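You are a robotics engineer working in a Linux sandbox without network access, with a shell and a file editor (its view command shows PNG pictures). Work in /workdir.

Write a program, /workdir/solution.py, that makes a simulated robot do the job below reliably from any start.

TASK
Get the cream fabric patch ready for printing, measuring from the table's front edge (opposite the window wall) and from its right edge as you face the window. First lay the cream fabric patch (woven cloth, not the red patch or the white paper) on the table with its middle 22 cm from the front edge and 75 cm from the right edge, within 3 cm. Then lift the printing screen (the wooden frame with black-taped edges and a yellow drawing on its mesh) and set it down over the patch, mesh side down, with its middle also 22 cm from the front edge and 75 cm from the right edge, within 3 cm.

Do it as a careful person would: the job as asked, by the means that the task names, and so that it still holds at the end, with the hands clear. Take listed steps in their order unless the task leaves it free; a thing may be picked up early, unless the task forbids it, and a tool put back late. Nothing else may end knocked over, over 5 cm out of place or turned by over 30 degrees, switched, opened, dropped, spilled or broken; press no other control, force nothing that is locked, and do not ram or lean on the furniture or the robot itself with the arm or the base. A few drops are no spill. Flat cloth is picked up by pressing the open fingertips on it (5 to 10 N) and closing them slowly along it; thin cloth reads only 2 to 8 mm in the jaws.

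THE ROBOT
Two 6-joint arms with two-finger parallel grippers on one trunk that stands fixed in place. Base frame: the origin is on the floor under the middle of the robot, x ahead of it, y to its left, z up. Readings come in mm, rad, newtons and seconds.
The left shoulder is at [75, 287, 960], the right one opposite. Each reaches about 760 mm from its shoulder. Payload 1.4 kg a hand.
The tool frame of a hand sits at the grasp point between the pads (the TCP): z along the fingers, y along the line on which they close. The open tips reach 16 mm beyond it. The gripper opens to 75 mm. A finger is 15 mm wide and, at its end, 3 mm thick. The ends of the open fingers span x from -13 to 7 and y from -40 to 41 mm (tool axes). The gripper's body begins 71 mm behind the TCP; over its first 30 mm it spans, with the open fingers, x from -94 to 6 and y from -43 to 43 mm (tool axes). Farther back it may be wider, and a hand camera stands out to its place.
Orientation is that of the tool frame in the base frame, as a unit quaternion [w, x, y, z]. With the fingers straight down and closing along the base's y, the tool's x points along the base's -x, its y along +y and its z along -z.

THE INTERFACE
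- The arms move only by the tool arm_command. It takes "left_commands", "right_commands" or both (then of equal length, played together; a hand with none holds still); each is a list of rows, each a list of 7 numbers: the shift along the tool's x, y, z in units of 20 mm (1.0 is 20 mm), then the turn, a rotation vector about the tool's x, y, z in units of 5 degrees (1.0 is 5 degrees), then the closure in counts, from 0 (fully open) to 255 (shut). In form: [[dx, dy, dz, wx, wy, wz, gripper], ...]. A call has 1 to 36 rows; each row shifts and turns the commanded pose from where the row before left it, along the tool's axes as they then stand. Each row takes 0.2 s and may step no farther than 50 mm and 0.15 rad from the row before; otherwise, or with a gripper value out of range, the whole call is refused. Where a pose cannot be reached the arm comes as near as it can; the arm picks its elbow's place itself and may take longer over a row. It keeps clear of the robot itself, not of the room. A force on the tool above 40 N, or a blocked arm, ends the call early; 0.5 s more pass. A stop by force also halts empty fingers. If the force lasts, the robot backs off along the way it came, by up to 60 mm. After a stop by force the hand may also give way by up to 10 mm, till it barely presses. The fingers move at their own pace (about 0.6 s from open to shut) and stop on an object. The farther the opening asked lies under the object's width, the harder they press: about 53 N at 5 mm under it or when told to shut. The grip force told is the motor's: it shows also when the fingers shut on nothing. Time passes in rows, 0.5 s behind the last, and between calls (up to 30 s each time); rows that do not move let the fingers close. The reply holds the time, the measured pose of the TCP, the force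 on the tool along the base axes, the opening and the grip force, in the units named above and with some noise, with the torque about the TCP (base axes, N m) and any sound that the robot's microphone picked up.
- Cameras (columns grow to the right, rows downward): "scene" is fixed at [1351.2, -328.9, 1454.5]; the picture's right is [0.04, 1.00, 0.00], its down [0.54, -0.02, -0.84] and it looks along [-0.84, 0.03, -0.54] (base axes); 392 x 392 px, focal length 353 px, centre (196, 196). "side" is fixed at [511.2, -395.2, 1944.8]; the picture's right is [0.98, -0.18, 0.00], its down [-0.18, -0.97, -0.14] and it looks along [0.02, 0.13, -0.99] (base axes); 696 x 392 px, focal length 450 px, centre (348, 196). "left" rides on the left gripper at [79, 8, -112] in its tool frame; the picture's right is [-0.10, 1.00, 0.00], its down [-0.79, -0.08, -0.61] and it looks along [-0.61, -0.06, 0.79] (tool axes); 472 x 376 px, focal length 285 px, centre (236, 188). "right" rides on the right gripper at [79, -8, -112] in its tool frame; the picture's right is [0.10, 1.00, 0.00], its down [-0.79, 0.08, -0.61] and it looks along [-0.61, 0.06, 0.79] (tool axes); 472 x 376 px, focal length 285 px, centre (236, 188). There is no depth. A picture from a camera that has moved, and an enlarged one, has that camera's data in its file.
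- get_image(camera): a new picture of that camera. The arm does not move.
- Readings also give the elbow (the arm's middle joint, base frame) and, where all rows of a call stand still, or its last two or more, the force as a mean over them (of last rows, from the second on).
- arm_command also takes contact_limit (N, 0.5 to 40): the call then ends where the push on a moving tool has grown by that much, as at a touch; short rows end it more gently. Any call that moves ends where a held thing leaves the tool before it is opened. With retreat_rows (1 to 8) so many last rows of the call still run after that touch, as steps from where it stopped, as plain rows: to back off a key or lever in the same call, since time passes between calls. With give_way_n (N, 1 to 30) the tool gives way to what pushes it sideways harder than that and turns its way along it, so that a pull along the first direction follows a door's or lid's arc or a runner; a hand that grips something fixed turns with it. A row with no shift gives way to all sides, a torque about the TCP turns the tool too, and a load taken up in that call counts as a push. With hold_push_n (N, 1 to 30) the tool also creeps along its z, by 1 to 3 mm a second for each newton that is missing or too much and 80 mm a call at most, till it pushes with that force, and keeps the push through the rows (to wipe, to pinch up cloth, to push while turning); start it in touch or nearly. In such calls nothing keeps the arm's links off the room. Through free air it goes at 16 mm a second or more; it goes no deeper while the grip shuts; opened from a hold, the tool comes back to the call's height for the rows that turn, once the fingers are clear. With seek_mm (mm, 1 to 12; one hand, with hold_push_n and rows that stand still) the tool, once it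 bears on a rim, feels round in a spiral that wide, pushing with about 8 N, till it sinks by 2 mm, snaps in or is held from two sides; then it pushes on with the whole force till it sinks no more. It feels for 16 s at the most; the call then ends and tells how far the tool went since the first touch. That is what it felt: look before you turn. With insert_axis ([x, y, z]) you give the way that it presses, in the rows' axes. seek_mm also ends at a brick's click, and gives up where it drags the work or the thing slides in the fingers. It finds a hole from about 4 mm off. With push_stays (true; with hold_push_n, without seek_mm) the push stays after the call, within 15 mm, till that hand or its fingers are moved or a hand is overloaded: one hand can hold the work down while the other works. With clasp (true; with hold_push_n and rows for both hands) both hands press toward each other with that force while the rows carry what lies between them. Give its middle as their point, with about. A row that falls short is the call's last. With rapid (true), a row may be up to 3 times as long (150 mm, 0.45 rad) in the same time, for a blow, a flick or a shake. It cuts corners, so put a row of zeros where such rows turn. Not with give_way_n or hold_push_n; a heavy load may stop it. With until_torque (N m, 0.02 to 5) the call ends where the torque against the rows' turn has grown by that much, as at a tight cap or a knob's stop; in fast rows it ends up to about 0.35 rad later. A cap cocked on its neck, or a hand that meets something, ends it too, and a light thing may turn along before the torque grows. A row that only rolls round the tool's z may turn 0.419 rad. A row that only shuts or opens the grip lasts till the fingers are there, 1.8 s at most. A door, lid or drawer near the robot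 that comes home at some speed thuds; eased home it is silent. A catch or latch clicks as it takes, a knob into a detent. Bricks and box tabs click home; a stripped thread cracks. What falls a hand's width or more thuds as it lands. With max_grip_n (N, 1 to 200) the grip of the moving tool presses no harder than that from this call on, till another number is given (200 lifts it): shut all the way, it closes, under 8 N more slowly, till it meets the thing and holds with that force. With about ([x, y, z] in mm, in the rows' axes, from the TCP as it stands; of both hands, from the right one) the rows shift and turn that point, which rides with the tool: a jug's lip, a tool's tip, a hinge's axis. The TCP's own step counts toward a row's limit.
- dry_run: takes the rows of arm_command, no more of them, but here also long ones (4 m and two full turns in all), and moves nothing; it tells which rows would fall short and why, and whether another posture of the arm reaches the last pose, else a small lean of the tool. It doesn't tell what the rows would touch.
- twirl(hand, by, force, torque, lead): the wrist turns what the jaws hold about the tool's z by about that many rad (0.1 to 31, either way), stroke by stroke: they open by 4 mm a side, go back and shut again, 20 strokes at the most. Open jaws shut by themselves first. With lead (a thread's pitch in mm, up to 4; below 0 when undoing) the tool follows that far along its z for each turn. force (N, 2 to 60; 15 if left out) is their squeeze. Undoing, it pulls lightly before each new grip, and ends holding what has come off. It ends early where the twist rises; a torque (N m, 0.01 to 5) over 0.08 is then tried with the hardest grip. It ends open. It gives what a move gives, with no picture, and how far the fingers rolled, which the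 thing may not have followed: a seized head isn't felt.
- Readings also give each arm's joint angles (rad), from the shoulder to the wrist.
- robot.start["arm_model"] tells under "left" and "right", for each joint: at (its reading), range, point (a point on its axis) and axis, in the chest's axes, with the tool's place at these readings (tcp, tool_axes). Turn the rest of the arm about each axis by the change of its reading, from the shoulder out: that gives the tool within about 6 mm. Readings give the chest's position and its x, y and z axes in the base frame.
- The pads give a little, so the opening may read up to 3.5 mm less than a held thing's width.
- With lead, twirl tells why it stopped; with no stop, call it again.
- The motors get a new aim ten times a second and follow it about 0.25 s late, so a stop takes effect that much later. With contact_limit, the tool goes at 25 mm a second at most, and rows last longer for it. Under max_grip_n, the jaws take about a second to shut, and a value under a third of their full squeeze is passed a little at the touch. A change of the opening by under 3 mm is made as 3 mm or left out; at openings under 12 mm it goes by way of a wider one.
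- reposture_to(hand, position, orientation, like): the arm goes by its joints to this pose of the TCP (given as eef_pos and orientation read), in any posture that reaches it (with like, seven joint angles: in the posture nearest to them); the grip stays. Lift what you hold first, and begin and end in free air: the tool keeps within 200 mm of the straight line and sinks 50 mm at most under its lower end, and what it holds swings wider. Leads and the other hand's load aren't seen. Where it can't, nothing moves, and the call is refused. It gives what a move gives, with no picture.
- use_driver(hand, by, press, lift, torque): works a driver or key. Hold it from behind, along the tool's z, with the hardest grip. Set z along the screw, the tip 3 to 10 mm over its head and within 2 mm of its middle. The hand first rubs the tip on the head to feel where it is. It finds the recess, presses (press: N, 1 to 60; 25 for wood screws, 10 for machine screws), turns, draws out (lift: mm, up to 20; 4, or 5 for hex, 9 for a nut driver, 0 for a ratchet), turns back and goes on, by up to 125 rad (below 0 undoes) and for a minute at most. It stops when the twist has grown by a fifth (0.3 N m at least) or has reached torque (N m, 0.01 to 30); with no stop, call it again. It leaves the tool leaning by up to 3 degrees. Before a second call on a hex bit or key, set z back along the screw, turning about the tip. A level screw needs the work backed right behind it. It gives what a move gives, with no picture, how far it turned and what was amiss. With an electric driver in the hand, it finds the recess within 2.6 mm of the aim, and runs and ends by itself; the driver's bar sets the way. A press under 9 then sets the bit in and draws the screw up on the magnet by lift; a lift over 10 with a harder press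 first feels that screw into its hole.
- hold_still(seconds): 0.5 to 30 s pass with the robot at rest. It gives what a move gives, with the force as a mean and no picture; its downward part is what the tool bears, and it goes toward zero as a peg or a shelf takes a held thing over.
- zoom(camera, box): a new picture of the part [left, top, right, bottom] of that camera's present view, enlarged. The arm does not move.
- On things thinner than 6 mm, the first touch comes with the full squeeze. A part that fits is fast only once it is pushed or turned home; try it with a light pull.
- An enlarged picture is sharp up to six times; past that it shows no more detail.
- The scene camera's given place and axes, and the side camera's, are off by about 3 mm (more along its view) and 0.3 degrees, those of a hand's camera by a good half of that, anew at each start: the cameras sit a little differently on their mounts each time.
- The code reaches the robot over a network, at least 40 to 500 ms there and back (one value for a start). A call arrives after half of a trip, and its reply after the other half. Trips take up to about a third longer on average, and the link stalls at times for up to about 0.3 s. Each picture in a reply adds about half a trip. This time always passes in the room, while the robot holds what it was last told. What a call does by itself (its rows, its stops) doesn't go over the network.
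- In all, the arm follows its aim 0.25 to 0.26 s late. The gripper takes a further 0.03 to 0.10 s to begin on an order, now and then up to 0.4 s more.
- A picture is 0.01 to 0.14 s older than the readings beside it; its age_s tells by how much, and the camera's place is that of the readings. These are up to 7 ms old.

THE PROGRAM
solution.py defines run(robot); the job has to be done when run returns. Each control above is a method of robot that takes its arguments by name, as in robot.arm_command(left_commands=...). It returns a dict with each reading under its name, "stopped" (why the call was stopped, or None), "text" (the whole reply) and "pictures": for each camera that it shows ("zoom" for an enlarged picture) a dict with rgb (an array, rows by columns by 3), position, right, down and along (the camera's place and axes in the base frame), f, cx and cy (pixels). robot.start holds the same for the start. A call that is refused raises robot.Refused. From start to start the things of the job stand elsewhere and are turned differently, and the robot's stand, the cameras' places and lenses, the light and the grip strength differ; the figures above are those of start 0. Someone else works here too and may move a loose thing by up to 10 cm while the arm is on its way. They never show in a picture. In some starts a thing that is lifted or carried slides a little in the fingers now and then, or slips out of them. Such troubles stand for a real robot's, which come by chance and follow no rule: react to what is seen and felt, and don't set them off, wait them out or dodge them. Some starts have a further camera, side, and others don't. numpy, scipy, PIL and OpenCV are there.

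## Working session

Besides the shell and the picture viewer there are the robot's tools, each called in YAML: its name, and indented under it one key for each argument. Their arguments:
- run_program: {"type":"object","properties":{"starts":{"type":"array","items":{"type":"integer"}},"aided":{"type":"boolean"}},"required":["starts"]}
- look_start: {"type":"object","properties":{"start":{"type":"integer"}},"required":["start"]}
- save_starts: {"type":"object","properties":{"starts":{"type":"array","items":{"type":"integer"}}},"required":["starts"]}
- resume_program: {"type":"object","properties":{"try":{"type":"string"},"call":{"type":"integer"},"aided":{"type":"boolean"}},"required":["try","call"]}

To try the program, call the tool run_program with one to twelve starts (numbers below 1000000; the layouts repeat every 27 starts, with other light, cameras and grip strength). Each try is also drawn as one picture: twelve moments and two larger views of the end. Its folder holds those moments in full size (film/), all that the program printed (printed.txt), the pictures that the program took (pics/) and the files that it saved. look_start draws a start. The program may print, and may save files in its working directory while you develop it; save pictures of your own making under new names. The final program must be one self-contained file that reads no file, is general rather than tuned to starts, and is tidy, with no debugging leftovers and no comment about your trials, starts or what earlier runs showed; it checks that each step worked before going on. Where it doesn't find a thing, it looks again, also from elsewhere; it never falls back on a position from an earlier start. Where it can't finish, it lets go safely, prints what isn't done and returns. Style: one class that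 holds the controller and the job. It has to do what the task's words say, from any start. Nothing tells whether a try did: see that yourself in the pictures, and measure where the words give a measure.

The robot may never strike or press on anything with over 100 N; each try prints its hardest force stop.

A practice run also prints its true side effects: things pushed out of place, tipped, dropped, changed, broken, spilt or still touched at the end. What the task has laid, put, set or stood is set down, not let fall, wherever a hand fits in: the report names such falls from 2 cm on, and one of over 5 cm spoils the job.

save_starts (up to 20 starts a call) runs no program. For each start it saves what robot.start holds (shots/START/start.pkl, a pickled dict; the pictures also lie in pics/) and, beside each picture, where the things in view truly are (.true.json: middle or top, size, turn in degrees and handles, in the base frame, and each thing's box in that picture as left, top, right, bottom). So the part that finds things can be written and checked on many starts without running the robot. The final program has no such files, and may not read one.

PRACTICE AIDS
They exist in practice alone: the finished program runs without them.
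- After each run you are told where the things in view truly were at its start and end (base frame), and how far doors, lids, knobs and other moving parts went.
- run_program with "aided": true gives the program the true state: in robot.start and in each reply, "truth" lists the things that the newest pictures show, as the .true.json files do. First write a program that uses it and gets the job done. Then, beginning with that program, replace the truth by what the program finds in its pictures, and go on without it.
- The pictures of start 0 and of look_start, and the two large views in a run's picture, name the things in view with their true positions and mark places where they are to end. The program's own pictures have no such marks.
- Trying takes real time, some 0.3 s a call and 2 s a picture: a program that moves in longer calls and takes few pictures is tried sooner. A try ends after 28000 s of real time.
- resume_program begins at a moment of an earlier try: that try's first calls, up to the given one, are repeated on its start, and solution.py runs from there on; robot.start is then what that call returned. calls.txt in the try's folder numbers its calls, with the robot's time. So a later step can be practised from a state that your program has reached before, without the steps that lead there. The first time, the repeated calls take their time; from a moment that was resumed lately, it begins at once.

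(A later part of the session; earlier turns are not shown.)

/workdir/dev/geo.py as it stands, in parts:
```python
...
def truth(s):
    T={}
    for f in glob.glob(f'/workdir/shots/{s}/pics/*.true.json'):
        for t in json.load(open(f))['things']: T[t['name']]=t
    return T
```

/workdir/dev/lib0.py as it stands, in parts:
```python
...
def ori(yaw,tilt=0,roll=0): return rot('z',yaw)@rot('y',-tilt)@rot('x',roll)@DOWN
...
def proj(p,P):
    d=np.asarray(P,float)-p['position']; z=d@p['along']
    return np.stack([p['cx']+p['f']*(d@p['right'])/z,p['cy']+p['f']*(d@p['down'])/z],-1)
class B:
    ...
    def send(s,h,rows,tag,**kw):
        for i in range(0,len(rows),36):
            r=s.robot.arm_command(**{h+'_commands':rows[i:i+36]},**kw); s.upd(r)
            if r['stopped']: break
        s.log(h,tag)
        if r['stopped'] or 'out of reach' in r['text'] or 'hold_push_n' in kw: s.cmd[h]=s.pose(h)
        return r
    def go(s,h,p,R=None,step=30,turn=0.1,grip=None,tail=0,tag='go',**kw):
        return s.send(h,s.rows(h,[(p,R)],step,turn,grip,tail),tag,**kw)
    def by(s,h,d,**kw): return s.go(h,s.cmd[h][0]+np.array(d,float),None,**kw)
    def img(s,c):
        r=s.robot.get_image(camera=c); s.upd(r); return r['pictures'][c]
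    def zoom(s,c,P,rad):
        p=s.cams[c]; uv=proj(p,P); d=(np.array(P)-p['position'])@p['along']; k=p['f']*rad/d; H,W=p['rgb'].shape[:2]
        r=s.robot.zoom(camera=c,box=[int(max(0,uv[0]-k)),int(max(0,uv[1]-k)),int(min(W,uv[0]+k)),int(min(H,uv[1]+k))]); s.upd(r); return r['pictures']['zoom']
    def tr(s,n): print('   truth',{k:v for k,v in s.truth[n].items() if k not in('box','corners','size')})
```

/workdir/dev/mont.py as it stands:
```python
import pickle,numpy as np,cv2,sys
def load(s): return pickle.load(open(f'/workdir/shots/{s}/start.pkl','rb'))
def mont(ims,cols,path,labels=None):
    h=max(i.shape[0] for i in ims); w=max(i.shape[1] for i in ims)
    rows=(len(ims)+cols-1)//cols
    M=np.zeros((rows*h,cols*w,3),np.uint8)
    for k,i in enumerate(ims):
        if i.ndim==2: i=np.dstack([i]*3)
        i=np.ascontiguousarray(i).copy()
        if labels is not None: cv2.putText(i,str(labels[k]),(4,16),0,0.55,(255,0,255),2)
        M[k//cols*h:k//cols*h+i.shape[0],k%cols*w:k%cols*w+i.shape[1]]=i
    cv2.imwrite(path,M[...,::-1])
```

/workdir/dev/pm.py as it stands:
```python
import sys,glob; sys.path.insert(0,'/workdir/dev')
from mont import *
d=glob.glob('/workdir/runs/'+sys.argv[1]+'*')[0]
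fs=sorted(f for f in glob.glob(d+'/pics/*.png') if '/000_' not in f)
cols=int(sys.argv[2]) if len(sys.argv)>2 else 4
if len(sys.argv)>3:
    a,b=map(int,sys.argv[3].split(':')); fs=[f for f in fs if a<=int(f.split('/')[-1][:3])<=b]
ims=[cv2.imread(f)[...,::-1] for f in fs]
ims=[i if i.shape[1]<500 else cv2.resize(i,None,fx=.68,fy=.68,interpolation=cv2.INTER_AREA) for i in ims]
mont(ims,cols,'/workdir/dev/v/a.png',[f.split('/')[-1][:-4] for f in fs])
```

```bash
cd /workdir; cut -c1-200 runs/005*/printed.txt
```

```text
[2.0] go right p=[ 330.7 -300.5  969.8] dp=[ 0.7 -0.5 -0.2] dR=[-0.3  0.4 -0.1] F=[2.3 0.4 1.4] M=[-0.06, 0.1, -0.08] w=74.9 gf=0.1 stop=None []
[5.2] go right p=[ 478.3 -454.3  921.8] dp=[-0.7  1.7  1.8] dR=[-0.4 -0.5  0. ] F=[-0.6  2.  -0.1] M=[-0.05, 0.0, -0.07] w=74.9 gf=0.1 stop=None []
[6.2] go right p=[ 480.5 -455.3  894.6] dp=[1.5 0.7 4.6] dR=[-0.5 -0.6  0. ] F=[ 6.1 -2.6  1.4] M=[-0.01, 0.07, -0.06] w=74.9 gf=0.0 stop=None []
[9.4] touch right p=[ 479.8 -454.7  871.5] dp=[ 0.8  1.3 21.5] dR=[-0.3 -0.3  0. ] F=[-5.2  1.8 -1.5] M=[0.01, -0.05, 0.02] w=74.9 gf=0.0 stop=stopped in row 11 (right hand): the force on the tool cha
[11.3] shut right p=[ 481.2 -455.1  872.6] dp=[ 1.4 -0.4  1.1] dR=[ 0.2 -0.5  0.8] F=[-3.3  2.5  0.4] M=[-0.08, -0.29, 0.1] w=28.5 gf=52.6 stop=None []
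   truth {'name': 'printing screen', 'centre': [620.0, -457.0, 859.0], 'yaw': -90.0, 'tilt': 0, 'foot_top_z': [850.0, 868.0]}
[13.7] servo right p=[ 481.5 -454.9  873.5] dp=[ 1.7 -0.2 -8. ] dR=[0.2 0.9 0.9] F=[ 3.8 -1.1  0.5] M=[-0.11, -0.03, 0.08] w=28.5 gf=52.8 stop=None []
[15.2] servo right p=[ 477.7 -454.   876.5] dp=[ -1.8   0.9 -14.1] dR=[0.3 2.1 0.7] F=[ 6.  -1.8 -3.3] M=[-0.04, -0.03, 0.08] w=28.5 gf=53.1 stop=None []
10 2 [-3.5  1.1  3.9] [ 0.2 -0.8 -0.2]
   truth {'name': 'printing screen', 'centre': [616.0, -457.0, 860.0], 'yaw': -91.0, 'tilt': 0, 'foot_top_z': [850.0, 870.0]}
[17.7] servo right p=[ 469.7 -454.1  887.4] dp=[-13.3   1.9 -19.3] dR=[ 1.   5.  -0.3] F=[ 5.3 -2.3 -3.6] M=[-0.01, 0.36, 0.02] w=28.5 gf=53.2 stop=None []
[19.4] servo right p=[ 475.4 -455.2  890.2] dp=[-19.1   1.8 -21.7] dR=[ 1.4  6.1 -1. ] F=[ 9.5 -4.4 -2.9] M=[-0.02, 0.51, -0.05] w=28.5 gf=52.7 stop=None []
20 4 [-5.8 -0.1 17.6] [ 0.4 -2.9 -0.7]
   truth {'name': 'printing screen', 'centre': [612.0, -461.0, 875.0], 'yaw': -92.0, 'tilt': 0, 'foot_top_z': [865.0, 886.0]}
[21.7] servo right p=[ 483.  -455.6  904.1] dp=[-17.3   1.3 -20.2] dR=[ 1.2  5.9 -1.1] F=[ 8.8 -4.3 -2.5] M=[0.07, 0.52, 0.02] w=28.5 gf=52.9 stop=None []
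[22.9] servo right p=[ 481.1 -455.3  901.1] dp=[-17.4   1.1 -21.7] dR=[ 1.1  5.8 -1.2] F=[10.3 -4.7 -1.1] M=[0.03, 0.5, -0.01] w=28.5 gf=53.6 stop=None []
30 4 [-0.1 -0.2 28.5] [-0.1 -4.1 -0. ]
   truth {'name': 'printing screen', 'centre': [617.0, -462.0, 888.0], 'yaw': -92.0, 'tilt': 1, 'foot_top_z': [875.0, 902.0]}
[25.0] servo right p=[ 481.4 -454.2  903.2] dp=[-17.2   2.  -21.1] dR=[ 1.3  6.4 -0.9] F=[ 6.3 -3.7 -2.1] M=[0.03, 0.48, -0.07] w=28.5 gf=53.3 stop=None []
[26.2] servo right p=[ 480.1 -454.8  901.4] dp=[-18.3   2.3 -22.3] dR=[ 1.4  6.5 -0.8] F=[ 1.  -1.4 -3.8] M=[-0.01, 0.47, 0.01] w=28.5 gf=54.0 stop=None []
30 6 [-1.1  0.3 28.8] [ 0.1 -5.9  0.1]
   truth {'name': 'printing screen', 'centre': [617.0, -458.0, 893.0], 'yaw': -91.0, 'tilt': 3, 'foot_top_z': [875.0, 912.0]}
[28.1] servo right p=[ 482.7 -454.7  913.4] dp=[-16.8   2.7 -11.5] dR=[ 1.3  4.4 -0.6] F=[-5.6  1.9 -3.5] M=[0.02, 0.38, 0.03] w=28.5 gf=53.2 stop=None []
[29.6] servo right p=[ 480.6 -455.6  901.6] dp=[-17.4   2.2 -12.5] dR=[ 1.3  4.9 -0.7] F=[-5.6  2.3 -4.5] M=[0.05, 0.41, 0.02] w=28.5 gf=52.7 stop=None []
30 4 [-0.6 -0.5 29. ] [-0.  -3.5  0. ]
   truth {'name': 'printing screen', 'centre': [617.0, -462.0, 889.0], 'yaw': -91.0, 'tilt': 1, 'foot_top_z': [876.0, 902.0]}
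[31.7] servo right p=[ 481.4 -455.6  894. ] dp=[-17.2   1.7 -11.1] dR=[ 1.3  4.4 -0.6] F=[-3.9  0.8 -2.4] M=[0.0, 0.41, 0.07] w=28.5 gf=53.2 stop=None []
[32.8] servo right p=[ 480.6 -455.1  891.9] dp=[-17.8   1.7 -11.8] dR=[ 1.1  4.6 -0.7] F=[-6.6  1.7 -4.6] M=[0.07, 0.38, 0.06] w=28.5 gf=52.6 stop=None []
20 3 [-0.6  0.  19.3] [-0.2 -2.9 -0. ]
   truth {'name': 'printing screen', 'centre': [617.0, -461.0, 878.0], 'yaw': -92.0, 'tilt': 0, 'foot_top_z': [867.0, 889.0]}
[37.1] servo right p=[ 441.6 -358.2  898.5] dp=[-17.4  -1.4 -15.9] dR=[ 0.2  5.7 -0.6] F=[ 2.9 -0.9 -2.6] M=[-0.07, 0.51, 0.06] w=28.5 gf=53.1 stop=None []
[38.2] servo right p=[ 441.5 -355.8  902.5] dp=[-17.1  -2.1 -16. ] dR=[ 0.4  5.9 -0.7] F=[ 5.1 -1.  -2. ] M=[-0.09, 0.47, 0.04] w=28.5 gf=52.7 stop=None []
   truth {'name': 'printing screen', 'centre': [576.0, -341.0, 891.0], 'yaw': -82.0, 'tilt': 1, 'foot_top_z': [877.0, 904.0]}
[50.2] hold right p=[ 441.1 -355.5  902.4] dp=[-17.5  -1.8 -16.1] dR=[ 0.4  5.9 -0.7] F=[ 5.  -1.6 -3.2] M=[-0.04, 0.43, 0.07] w=28.5 gf=52.5 stop=None []
   truth {'name': 'printing screen', 'centre': [576.0, -340.0, 891.0], 'yaw': -82.0, 'tilt': 1, 'foot_top_z': [877.0, 904.0]}
[53.0] down right p=[ 441.4 -355.2  895.2] dp=[-17.2  -1.5 -13.3] dR=[ 0.4  5.6 -0.8] F=[ 3.9 -1.9 -1.7] M=[-0.05, 0.47, 0.03] w=28.5 gf=53.2 stop=None []
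   truth {'name': 'printing screen', 'centre': [576.0, -340.0, 884.0], 'yaw': -82.0, 'tilt': 2, 'foot_top_z': [869.0, 899.0]}
[55.8] down right p=[ 441.7 -355.3  888. ] dp=[-16.9  -1.6 -10.5] dR=[ 0.3  5.1 -0.7] F=[ 2.1 -1.  -1.8] M=[-0.04, 0.48, 0.02] w=28.5 gf=53.3 stop=None []
   truth {'name': 'printing screen', 'centre': [577.0, -340.0, 878.0], 'yaw': -82.0, 'tilt': 2, 'foot_top_z': [862.0, 895.0]}
[58.6] down right p=[ 442.3 -355.4  881.4] dp=[-16.3  -1.7  -7.1] dR=[ 0.2  4.6 -0.7] F=[ 0.2 -0.7 -1.2] M=[-0.01, 0.49, 0.04] w=28.5 gf=53.5 stop=None []
   truth {'name': 'printing screen', 'centre': [577.0, -340.0, 873.0], 'yaw': -82.0, 'tilt': 3, 'foot_top_z': [855.0, 892.0]}
[61.2] down right p=[ 441.8 -355.   874.3] dp=[-16.8  -1.3  -4.2] dR=[ 0.3  4.5 -0.7] F=[-0.1 -0.8 -0.2] M=[0.05, 0.52, 0.05] w=28.5 gf=53.0 stop=None []
   truth {'name': 'printing screen', 'centre': [577.0, -340.0, 866.0], 'yaw': -82.0, 'tilt': 2, 'foot_top_z': [850.0, 881.0]}
[63.7] roll right p=[ 442.3 -355.5  873.1] dp=[-16.3  -1.8  -5.4] dR=[ 0.1  3.9 -0.9] F=[-6.   1.2 -1.9] M=[-0.06, 0.34, 0.01] w=28.5 gf=53.0 stop=None []
   truth {'name': 'printing screen', 'centre': [578.0, -340.0, 859.0], 'yaw': -82.0, 'tilt': 0, 'foot_top_z': [850.0, 868.0]}
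[66.2] roll right p=[ 451.5 -356.4  875.4] dp=[-7.1 -2.7 -3.1] dR=[ 0.2  1.7 -0.5] F=[-4.7  1.  -2.2] M=[-0.08, 0.03, -0.04] w=28.5 gf=53.1 stop=None []
   truth {'name': 'printing screen', 'centre': [587.0, -340.0, 860.0], 'yaw': -81.0, 'tilt': 0, 'foot_top_z': [850.0, 871.0]}
[68.8] roll right p=[ 457.6 -356.4  878.8] dp=[-1.  -2.7  0.3] dR=[-0.  -0.1 -0.2] F=[-5.5  0.3 -2. ] M=[0.02, -0.15, -0.06] w=28.5 gf=53.0 stop=None []
   truth {'name': 'printing screen', 'centre': [594.0, -340.0, 862.0], 'yaw': -81.0, 'tilt': 1, 'foot_top_z': [850.0, 874.0]}
[71.2] roll right p=[ 464.  -355.9  881.6] dp=[ 5.4 -2.2  3.1] dR=[-0.  -1.9 -0. ] F=[-4.9  0.2 -1.3] M=[0.04, -0.38, -0.02] w=28.5 gf=53.4 stop=None []
   truth {'name': 'printing screen', 'centre': [601.0, -340.0, 864.0], 'yaw': -81.0, 'tilt': 2, 'foot_top_z': [850.0, 878.0]}
[73.7] open right p=[ 458.6 -355.   880.9] dp=[ 0.  -1.3  2.4] dR=[ 0.3 -0.4 -0.1] F=[-4.9  0.7  0. ] M=[0.02, -0.04, 0.03] w=74.9 gf=0.1 stop=None []
[75.6] up right p=[ 456.9 -354.8  921.3] dp=[-1.7 -1.1 -7.2] dR=[ 0.4  1.  -0. ] F=[ 0.4 -0.1 -1.5] M=[0.01, -0.02, 0.02] w=74.9 gf=0.0 stop=None []
   truth {'name': 'printing screen', 'centre': [600.0, -340.0, 859.0], 'yaw': -81.0, 'tilt': 0, 'foot_top_z': [850.0, 868.0]}
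```

```bash
cd /workdir; cat > dev/e3.py <<'E'
def run(robot):
    b=B(robot); h='left'
    c=np.array(b.truth['fabric patch']['centre']); g=c+[-10,-30,0]
    R=ori(-25,25)
    b.go(h,[g[0],g[1],930],R)
    b.img(h)
    b.go(h,[g[0],g[1],885],R)
    b.go(h,[g[0],g[1],850],R,step=3,contact_limit=5,tag='touch')
    b.img(h)
    b.send(h,[[0,0,0,0,0,0,0]]*4,'press',hold_push_n=7)
    b.send(h,[[0,0,0,0,0,0,float(x)] for x in np.linspace(20,255,14)]+[[0,0,0,0,0,0,255]]*2,'pinch',hold_push_n=7); b.grip[h]=255
    b.img(h); b.zoom('side',c,200); b.tr('fabric patch')
    b.by(h,[0,0,25],step=5,tag='lift')
    b.img(h); b.zoom('scene',c,150); b.tr('fabric patch')
    b.go(h,b.cmd[h][0]+[50,-130,0],ori(-30,33),step=10,tag='drag')
    b.img(h); b.zoom('scene',c+[50,-130,0],150); b.tr('fabric patch')
    b.by(h,[0,0,-20],step=5,tag='lower')
    b.send(h,[[0,0,0,0,0,0,float(x)] for x in np.linspace(255,0,10)],'open'); b.grip[h]=0
    b.img(h)
    b.by(h,[-60,40,60],tag='away')
    b.img(h); b.zoom('scene',c+[50,-130,0],150); b.tr('fabric patch')
E
cat dev/lib0.py dev/e3.py > solution.py
```

```text
(no output)
```

run_program:
  starts: [0]
  aided: true

```text
start 0: the program ran to its end; ended at 32 s after 21 calls; force stops 0; side effects: none; picture: runs/006_start0/film.png
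truly, at the start (base frame, mm): fabric patch middle [501.0, 171.0, 851.0], its own corners [[387.0, 90.0, 851.0], [605.0, 79.0, 851.0], [614.0, 249.0, 851.0], [396.0, 259.0, 851.0]], 100% lying open; work table middle [1015.0, 4.0, 425.0], turned -90.0 degrees; printing screen middle [618.0, -456.0, 859.0], turned -90.0 degrees
truly, at the end (base frame, mm): fabric patch middle [533.0, 58.0, 851.0], its own corners [[436.0, -44.0, 851.0], [652.0, -12.0, 851.0], [629.0, 156.0, 851.0], [412.0, 125.0, 851.0]], 100% lying open; work table middle [1015.0, 4.0, 425.0], turned -90.0 degrees; printing screen middle [618.0, -456.0, 859.0], turned -90.0 degrees; short tape strip middle [746.0, 270.0, 855.0], its own corners [[737.0, 326.0, 851.0], [732.0, 217.0, 866.0], [756.0, 216.0, 863.0], [761.0, 324.0, 852.0]], 100% lying open; long tape strip middle [689.0, 335.0, 857.0], its own corners [[659.0, 473.0, 860.0], [672.0, 199.0, 883.0], [719.0, 199.0, 874.0], [707.0, 474.0, 864.0]], 100% lying open; cloth tape roll middle [855.0, -15.0, 874.0], turned -90.0 degrees; release paper middle [735.0, 335.0, 859.0], its own corners [[645.0, 486.0, 863.0], [660.0, 184.0, 893.0], [826.0, 184.0, 862.0], [813.0, 486.0, 887.0]], 100% lying open; ink jar middle [880.0, 115.0, 895.0], turned -100.0 degrees; jar lid middle [880.0, 115.0, 936.0], turned -100.0 degrees
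stop=None []
[4.5] go left p=[491.4 140.  891. ] dp=[ 0.4 -1.   6. ] dR=[-0.  -0.8  0.4] F=[ 2.4 -0.5  3.1] M=[0.07, 0.09, 0.03] w=74.9 gf=0.0 stop=None []
[7.5] touch left p=[496.8 137.3 875.1] dp=[ 5.8 -3.7 25.1] dR=[-0.9 -2.2  0.3] F=[ 0.7 -0.7  0.5] M=[-0.01, 0.06, -0.02] w=74.9 gf=0.1 stop=stopped in row 11 (left hand): the force on the tool changed by as much as was asked; the commanded pose now lies on the row's line, as far along as the tool got ["stopped in row 11 (left hand): the force on the tool changed by as much as was asked; the commanded pose now lies on the row's line, as far along as the tool got"]
[9.9] press left p=[502.2 134.9 873.9] dp=[ 5.4 -2.4 -1.2] dR=[-0.3 -0.9 -0. ] F=[-5.8  1.1  2.5] M=[0.01, 0.12, -0.04] w=74.9 gf=0.1 stop=None []
[14.0] pinch left p=[525.3 123.7 870. ] dp=[ 23.1 -11.2  -3.9] dR=[-1.7 -3.3 -0.1] F=[-5.4  1.6  9. ] M=[0.01, 0.07, -0.02] w=0.0 gf=40.7 stop=None []
   truth {'name': 'fabric patch', 'centre': [529.0, 189.0, 851.0], 'top_z': 851.0, 'own_corners': [[457.0, 72.0, 851.0], [658.0, 141.0, 851.0], [605.0, 303.0, 851.0], [398.0, 231.0, 851.0]], 'lies_open': 1.0}
[17.1] lift left p=[514.3 128.3 873.3] dp=[-11.    4.6 -21.7] dR=[1.4 3.3 0.1] F=[-5.1  2.5  0.9] M=[-0.11, -0.03, -0.01] w=0.0 gf=41.0 stop=None []
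   truth {'name': 'fabric patch', 'centre': [524.0, 193.0, 851.0], 'top_z': 851.0, 'own_corners': [[442.0, 81.0, 851.0], [651.0, 138.0, 851.0], [608.0, 302.0, 851.0], [397.0, 245.0, 851.0]], 'lies_open': 1.0}
[22.1] drag left p=[572.1   1.2 873.7] dp=[ -3.2   7.5 -21.3] dR=[1.4 1.8 0.5] F=[-11.1   7.1   0.6] M=[-0.03, -0.06, -0.02] w=0.0 gf=40.6 stop=None []
   truth {'name': 'fabric patch', 'centre': [560.0, 68.0, 851.0], 'top_z': 851.0, 'own_corners': [[521.0, -66.0, 851.0], [698.0, 62.0, 851.0], [599.0, 200.0, 851.0], [422.0, 72.0, 851.0]], 'lies_open': 1.0}
[25.3] lower left p=[579.7  -4.9 871.6] dp=[ 4.4  1.4 -3.4] dR=[-0.1 -0.8  0.4] F=[ 0.7 -0.7  7.8] M=[0.05, 0.06, 0.01] w=0.0 gf=40.2 stop=None []
[28.2] open left p=[586.5  -4.8 875.5] dp=[11.2  1.5  0.5] dR=[-0.7 -2.1  1. ] F=[-6.   5.6  4.1] M=[-0.12, -0.01, -0.02] w=74.9 gf=0.1 stop=None []
[30.4] away left p=[508.   40.  894.7] dp=[ -7.3   6.3 -40.3] dR=[2.8 5.  0.8] F=[ 6.9 -4.3  0.6] M=[0.04, -0.01, 0.05] w=74.9 gf=0.1 stop=None []
   truth {'name': 'fabric patch', 'centre': [533.0, 58.0, 851.0], 'top_z': 851.0, 'own_corners': [[436.0, -44.0, 851.0], [652.0, -12.0, 851.0], [629.0, 156.0, 851.0], [412.0, 125.0, 851.0]], 'lies_open': 1.0}
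```

```bash
cd /workdir; head -6 runs/006*/printed.txt | cut -c1-420;  python3 dev/pm.py 006 4
```

```text
[2.6] go left p=[486.7 142.5 931.3] dp=[-4.3  1.5  1.3] dR=[0.3 0.1 0.3] F=[-5.1  1.3 -1.1] M=[0.05, 0.09, 0.09] w=74.9 gf=0.2 stop=None []
[4.5] go left p=[491.4 140.  891. ] dp=[ 0.4 -1.   6. ] dR=[-0.  -0.8  0.4] F=[ 2.4 -0.5  3.1] M=[0.07, 0.09, 0.03] w=74.9 gf=0.0 stop=None []
[7.5] touch left p=[496.8 137.3 875.1] dp=[ 5.8 -3.7 25.1] dR=[-0.9 -2.2  0.3] F=[ 0.7 -0.7  0.5] M=[-0.01, 0.06, -0.02] w=74.9 gf=0.1 stop=stopped in row 11 (left hand): the force on the tool changed by as much as was asked; the commanded pose now lies on the row's line, as far along as the tool got ["stopped in row 11 (left hand): the force on the tool changed by as much as was asked; the commanded pose now lies on
[9.9] press left p=[502.2 134.9 873.9] dp=[ 5.4 -2.4 -1.2] dR=[-0.3 -0.9 -0. ] F=[-5.8  1.1  2.5] M=[0.01, 0.12, -0.04] w=74.9 gf=0.1 stop=None []
[14.0] pinch left p=[525.3 123.7 870. ] dp=[ 23.1 -11.2  -3.9] dR=[-1.7 -3.3 -0.1] F=[-5.4  1.6  9. ] M=[0.01, 0.07, -0.02] w=0.0 gf=40.7 stop=None []
   truth {'name': 'fabric patch', 'centre': [529.0, 189.0, 851.0], 'top_z': 851.0, 'own_corners': [[457.0, 72.0, 851.0], [658.0, 141.0, 851.0], [605.0, 303.0, 851.0], [398.0, 231.0, 851.0]], 'lies_open': 1.0}
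```

View /workdir/dev/v/a.png

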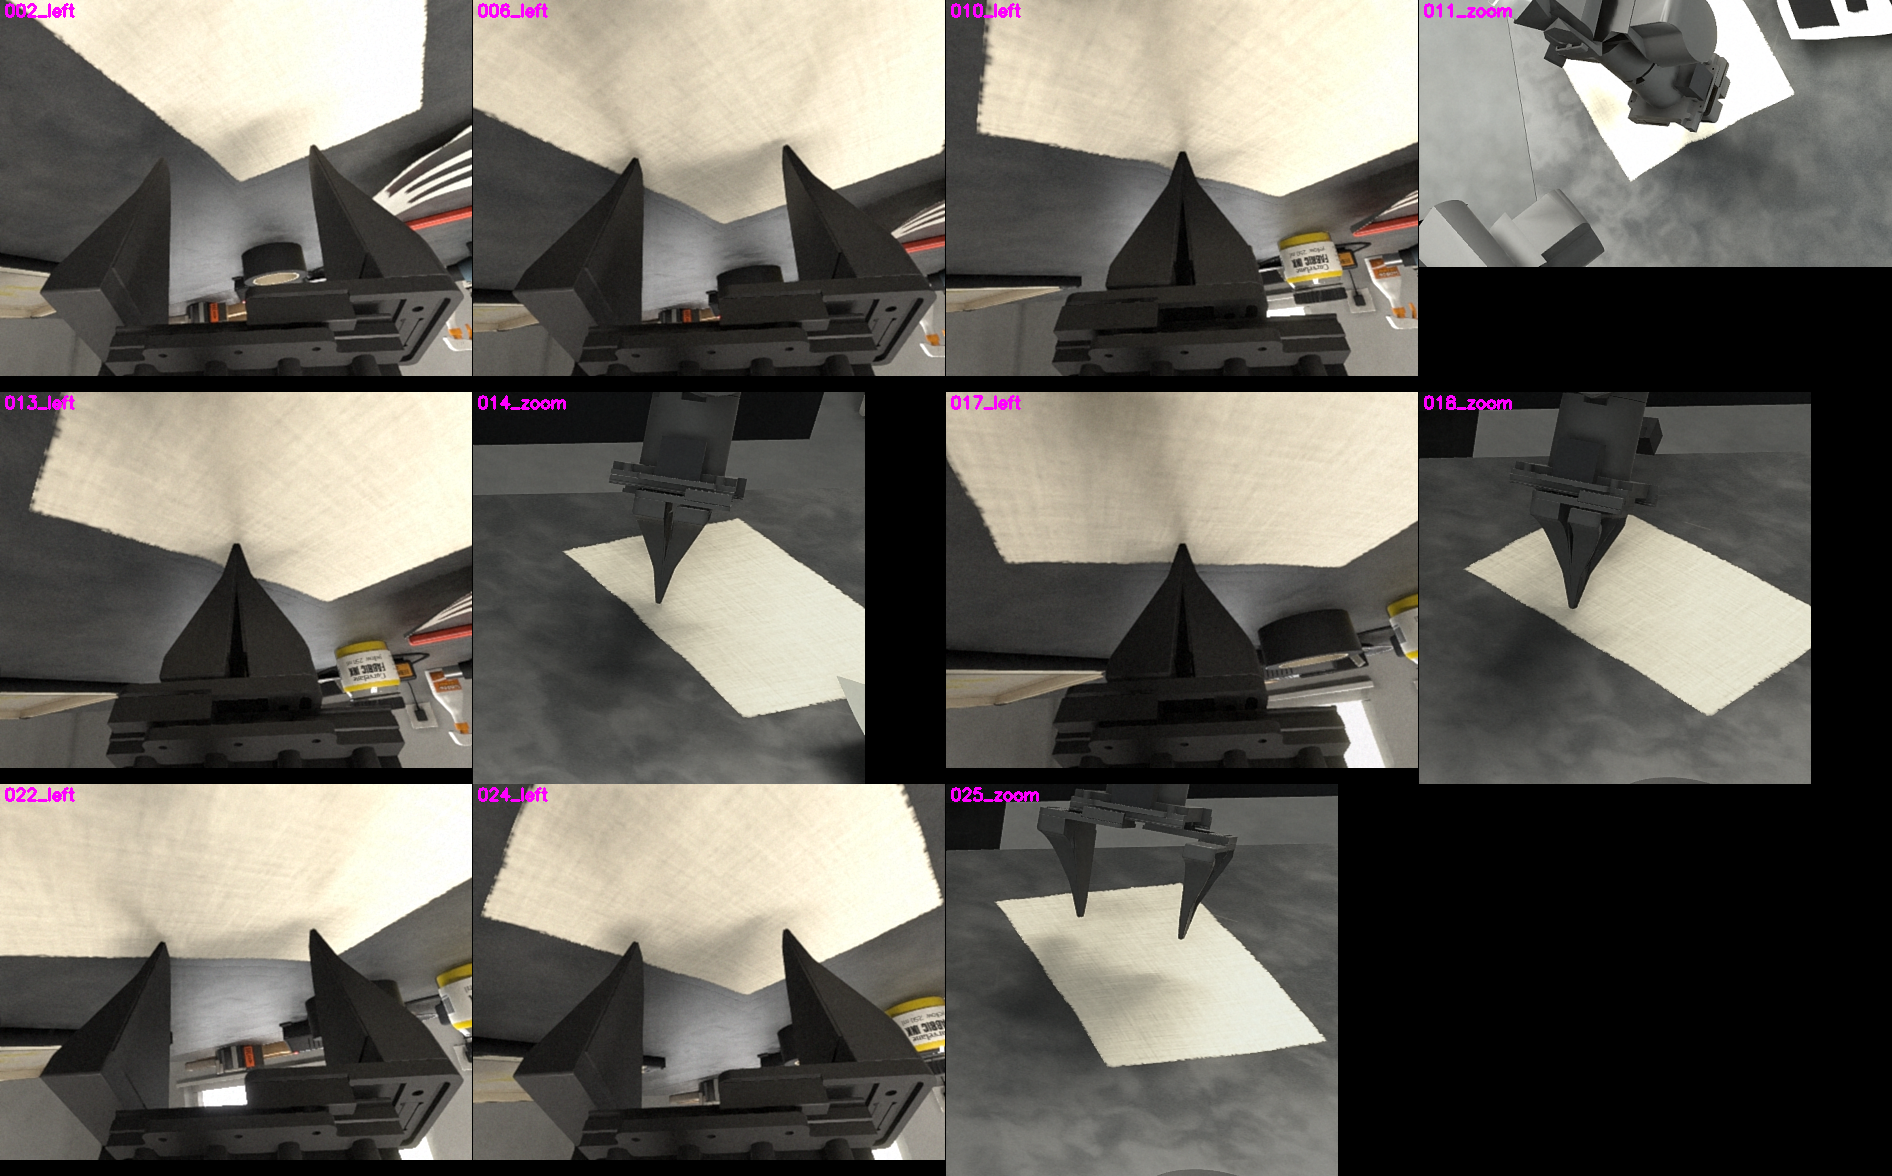

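```bash
cd /workdir; cat > dev/t2.py <<'E'
import sys; sys.path.insert(0,'dev')
from mont import *; from geo import *
def line(im,p,a,b,col):
    P=np.linspace(a,b,60); z=(P-p['position'])@p['along']; uv=proj(p,P[z>20])
    if len(uv)>1: cv2.polylines(im,[np.int32(np.clip(uv,-1e4,1e4))],False,col,1)
ims=[];lab=[]
for s in [0,1,2,3,4,5,6,7]:
    d=load(s); T=truth(s)
    for h in('left','right'):
        p=d['pictures'][h]; im=p['rgb'].copy()
        C=np.array(T['fabric patch']['corners'])
        for i in range(4): line(im,p,C[i],C[(i+1)%4],(255,0,0))
        x=T['work table']['centre'][0]-665
        line(im,p,np.array([x,-800,850]),np.array([x,800,850]),(0,255,0))
        c=np.array(T['printing screen']['centre'])+[0,0,9]
        C=c+np.array([[-154,-203,0],[154,-203,0],[154,203,0],[-154,203,0]])
        for i in range(4): line(im,p,C[i],C[(i+1)%4],(0,255,255))
        ims.append(im); lab.append(f'{s}{h}')
mont(ims,4,'dev/v/a.png',lab)
E
python3 dev/t2.py
```

```text
(no output)
```

View /workdir/dev/v/a.png

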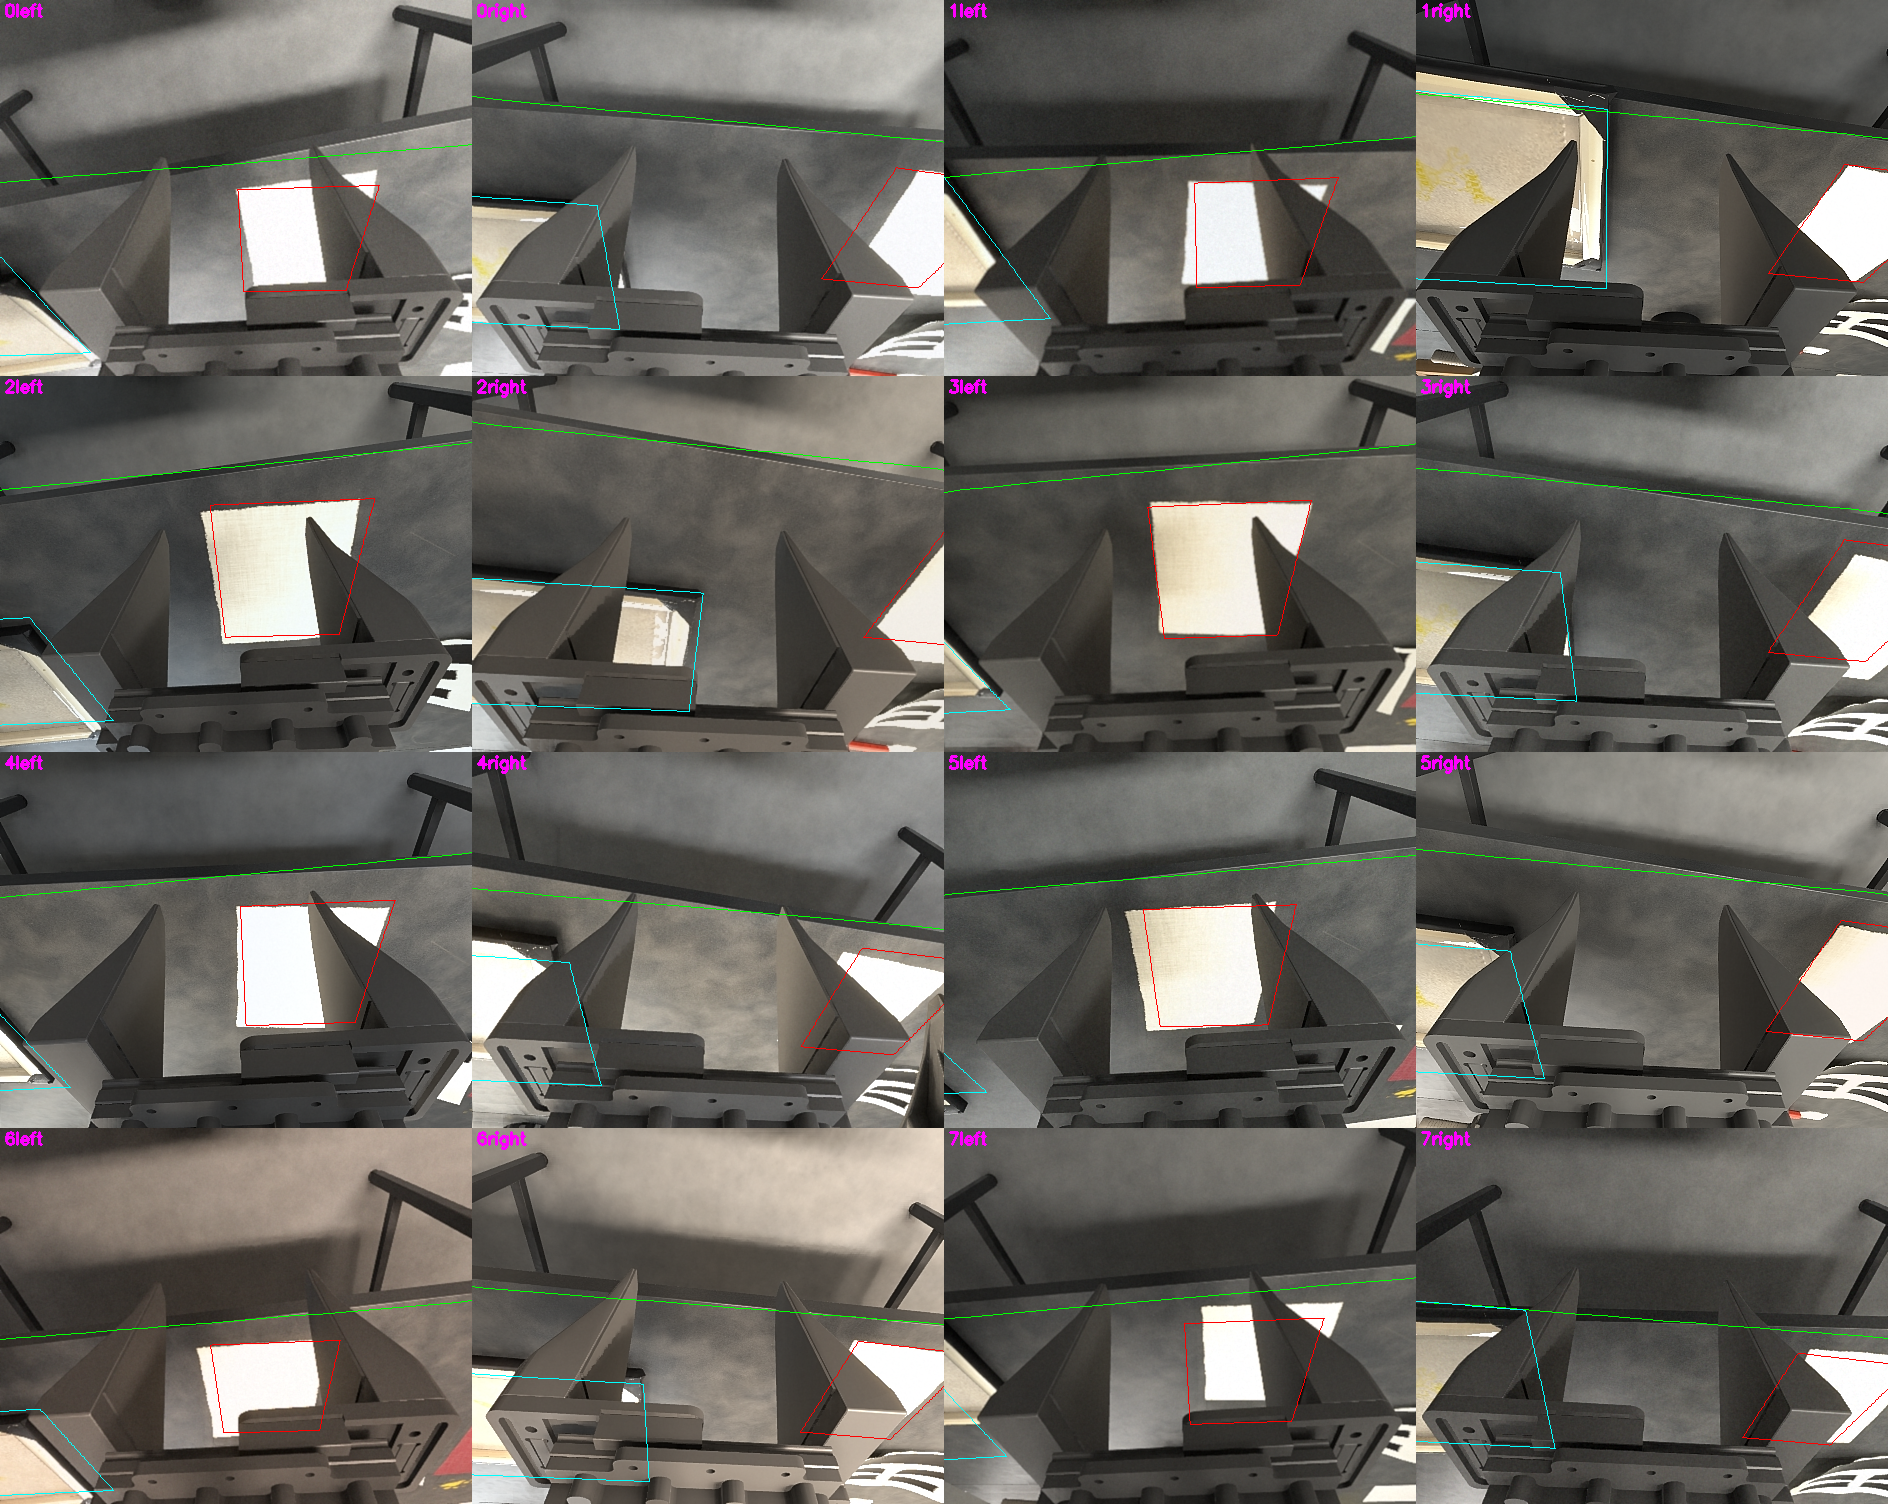

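```bash
cd /workdir; cat > dev/e4.py <<'E'
def run(robot):
    b=B(robot); h='left'
    for roll in (0,-4,4):
        c=np.array(b.truth['fabric patch']['centre']); g=c+[-10,0,0]
        R=ori(-20,20,roll)
        b.go(h,[g[0]-100,g[1]+35,1000],R)
        b.img(h); b.tr('fabric patch')
        b.go(h,[g[0],g[1],895],R)
        b.img(h)
        b.go(h,[g[0],g[1],845],R,step=4,tag='press',tail=2)
        b.img(h)
        b.send(h,[[0,0,0,0,0,0,float(x)] for x in np.linspace(20,255,14)]+[[0,0,0,0,0,0,255]]*2,'pinch'); b.grip[h]=255
        b.img(h); b.zoom('scene',c,150); b.tr('fabric patch')
        b.go(h,[g[0],g[1],905],R,step=5,tag='lift')
        b.zoom('scene',c,150); b.tr('fabric patch')
        b.go(h,[g[0],g[1],868],R,step=5,tag='lower')
        b.send(h,[[0,0,0,0,0,0,float(x)] for x in np.linspace(255,0,10)],'open'); b.grip[h]=0
        b.go(h,[g[0],g[1],920],R,tag='up')
        b.zoom('scene',c,150); b.tr('fabric patch')
E
cat dev/lib0.py dev/e4.py > solution.py
```

```text
(no output)
```

run_program:
  starts: [0]
  aided: true

```text
start 0: the program ran to its end; ended at 82 s after 45 calls; force stops 0; side effects: none; picture: runs/007_start0/film.png
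truly, at the start (base frame, mm): fabric patch middle [501.0, 171.0, 851.0], its own corners [[387.0, 90.0, 851.0], [605.0, 79.0, 851.0], [614.0, 249.0, 851.0], [396.0, 259.0, 851.0]], 100% lying open; work table middle [1015.0, 4.0, 425.0], turned -90.0 degrees; printing screen middle [618.0, -456.0, 859.0], turned -90.0 degrees
truly, at the end (base frame, mm): fabric patch middle [514.0, 198.0, 853.0], its own corners [[444.0, 108.0, 851.0], [607.0, 111.0, 851.0], [613.0, 280.0, 851.0], [405.0, 270.0, 851.0]], 88% lying open; work table middle [1015.0, 4.0, 425.0], turned -90.0 degrees; printing screen middle [618.0, -456.0, 859.0], turned -90.0 degrees; long tape strip middle [689.0, 335.0, 857.0], its own corners [[659.0, 473.0, 860.0], [672.0, 199.0, 883.0], [719.0, 199.0, 874.0], [707.0, 474.0, 864.0]], 100% lying open; short tape strip middle [746.0, 270.0, 855.0], its own corners [[737.0, 326.0, 851.0], [732.0, 217.0, 866.0], [756.0, 216.0, 863.0], [761.0, 324.0, 852.0]], 100% lying open; release paper middle [735.0, 335.0, 859.0], its own corners [[645.0, 486.0, 863.0], [660.0, 184.0, 893.0], [826.0, 184.0, 862.0], [813.0, 486.0, 887.0]], 100% lying open; short tape strip middle [788.0, 270.0, 852.0], its own corners [[768.0, 322.0, 852.0], [786.0, 215.0, 860.0], [809.0, 218.0, 857.0], [791.0, 326.0, 852.0]], 100% lying open; ink jar middle [880.0, 115.0, 895.0], turned -100.0 degrees; jar lid middle [880.0, 115.0, 936.0], turned -100.0 degrees; cloth tape roll middle [855.0, -15.0, 874.0], turned -90.0 degrees; ink spatula middle [915.0, 280.0, 857.0], turned 82.0 degrees
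1.8] open left p=[508.9 197.5 873.8] dp=[0.9 1.5 5.8] dR=[-0.1 -0.4  0.2] F=[-0.7  0.1  2.4] M=[0.0, 0.04, 0.05] w=74.5 gf=0.1 stop=None []
[53.1] up left p=[505.6 198.  911.5] dp=[-2.4  2.  -8.5] dR=[0.1 1.2 0.2] F=[-0.6  0.7 -2.9] M=[-0.02, -0.05, 0.02] w=74.5 gf=0.2 stop=None []
   truth {'name': 'fabric patch', 'centre': [518.0, 196.0, 853.0], 'top_z': 870.0, 'own_corners': [[434.0, 109.0, 851.0], [614.0, 107.0, 851.0], [619.0, 276.0, 851.0], [412.0, 275.0, 851.0]], 'lies_open': 0.9}
[55.8] go left p=[411.8 231.6 999.1] dp=[ 3.8  0.6 -0.9] dR=[-0.3  0.  -0.3] F=[ 0.9 -0.1 -0.4] M=[-0.04, -0.06, -0.01] w=74.5 gf=0.1 stop=None []
   truth {'name': 'fabric patch', 'centre': [518.0, 196.0, 853.0], 'top_z': 870.0, 'own_corners': [[434.0, 109.0, 851.0], [614.0, 107.0, 851.0], [619.0, 276.0, 851.0], [412.0, 275.0, 851.0]], 'lies_open': 0.9}
[58.3] go left p=[506.2 197.9 897.9] dp=[-1.8  1.9  2.9] dR=[-0.5 -0.  -0.1] F=[-9.2  2.4 -1.8] M=[-0.04, 0.05, -0.05] w=74.5 gf=0.1 stop=None []
[62.8] press left p=[518.5 194.  873.3] dp=[10.5 -2.  28.3] dR=[-1.6 -3.3 -0.2] F=[ 1.1  0.  10. ] M=[-0.15, 0.28, -0.09] w=74.5 gf=0.0 stop=None []
[69.2] pinch left p=[521.3 193.9 869. ] dp=[13.3 -2.1 24. ] dR=[-0.7 -4.2  0.2] F=[-4.4  1.   5. ] M=[0.02, -0.01, -0.01] w=2.0 gf=53.0 stop=None []
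   truth {'name': 'fabric patch', 'centre': [532.0, 199.0, 855.0], 'top_z': 874.0, 'own_corners': [[486.0, 116.0, 851.0], [616.0, 115.0, 851.0], [614.0, 281.0, 851.0], [426.0, 260.0, 851.0]], 'lies_open': 0.75}
[73.6] lift left p=[505.4 198.3 896.3] dp=[-2.6  2.3 -8.7] dR=[0.6 0.8 0.2] F=[ 0.5 -0.3 -2.6] M=[0.05, -0.07, 0.01] w=2.0 gf=53.2 stop=None []
   truth {'name': 'fabric patch', 'centre': [514.0, 204.0, 864.0], 'top_z': 902.0, 'own_corners': [[448.0, 137.0, 851.0], [593.0, 118.0, 851.0], [596.0, 281.0, 851.0], [412.0, 260.0, 851.0]], 'lies_open': 0.68}
[76.8] lower left p=[508.5 197.  875.6] dp=[0.5 1.  7.6] dR=[ 0.1 -0.8  0.1] F=[0.4 0.1 1.4] M=[0.05, 0.04, 0.02] w=2.0 gf=53.2 stop=None []
[80.2] open left p=[511.6 197.4 875.3] dp=[3.6 1.4 7.3] dR=[-0.1 -1.3  0.2] F=[ 2.  -0.9  3.2] M=[-0.01, 0.03, -0.02] w=74.9 gf=0.1 stop=None []
[81.5] up left p=[506.3 198.3 911.7] dp=[-1.7  2.3 -8.3] dR=[0.5 1.  0.2] F=[ 0.2  0.1 -2. ] M=[0.03, -0.08, -0.01] w=74.9 gf=0.0 stop=None []
   truth {'name': 'fabric patch', 'centre': [514.0, 198.0, 853.0], 'top_z': 871.0, 'own_corners': [[444.0, 108.0, 851.0], [607.0, 111.0, 851.0], [613.0, 280.0, 851.0], [405.0, 270.0, 851.0]], 'lies_open': 0.88}
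```

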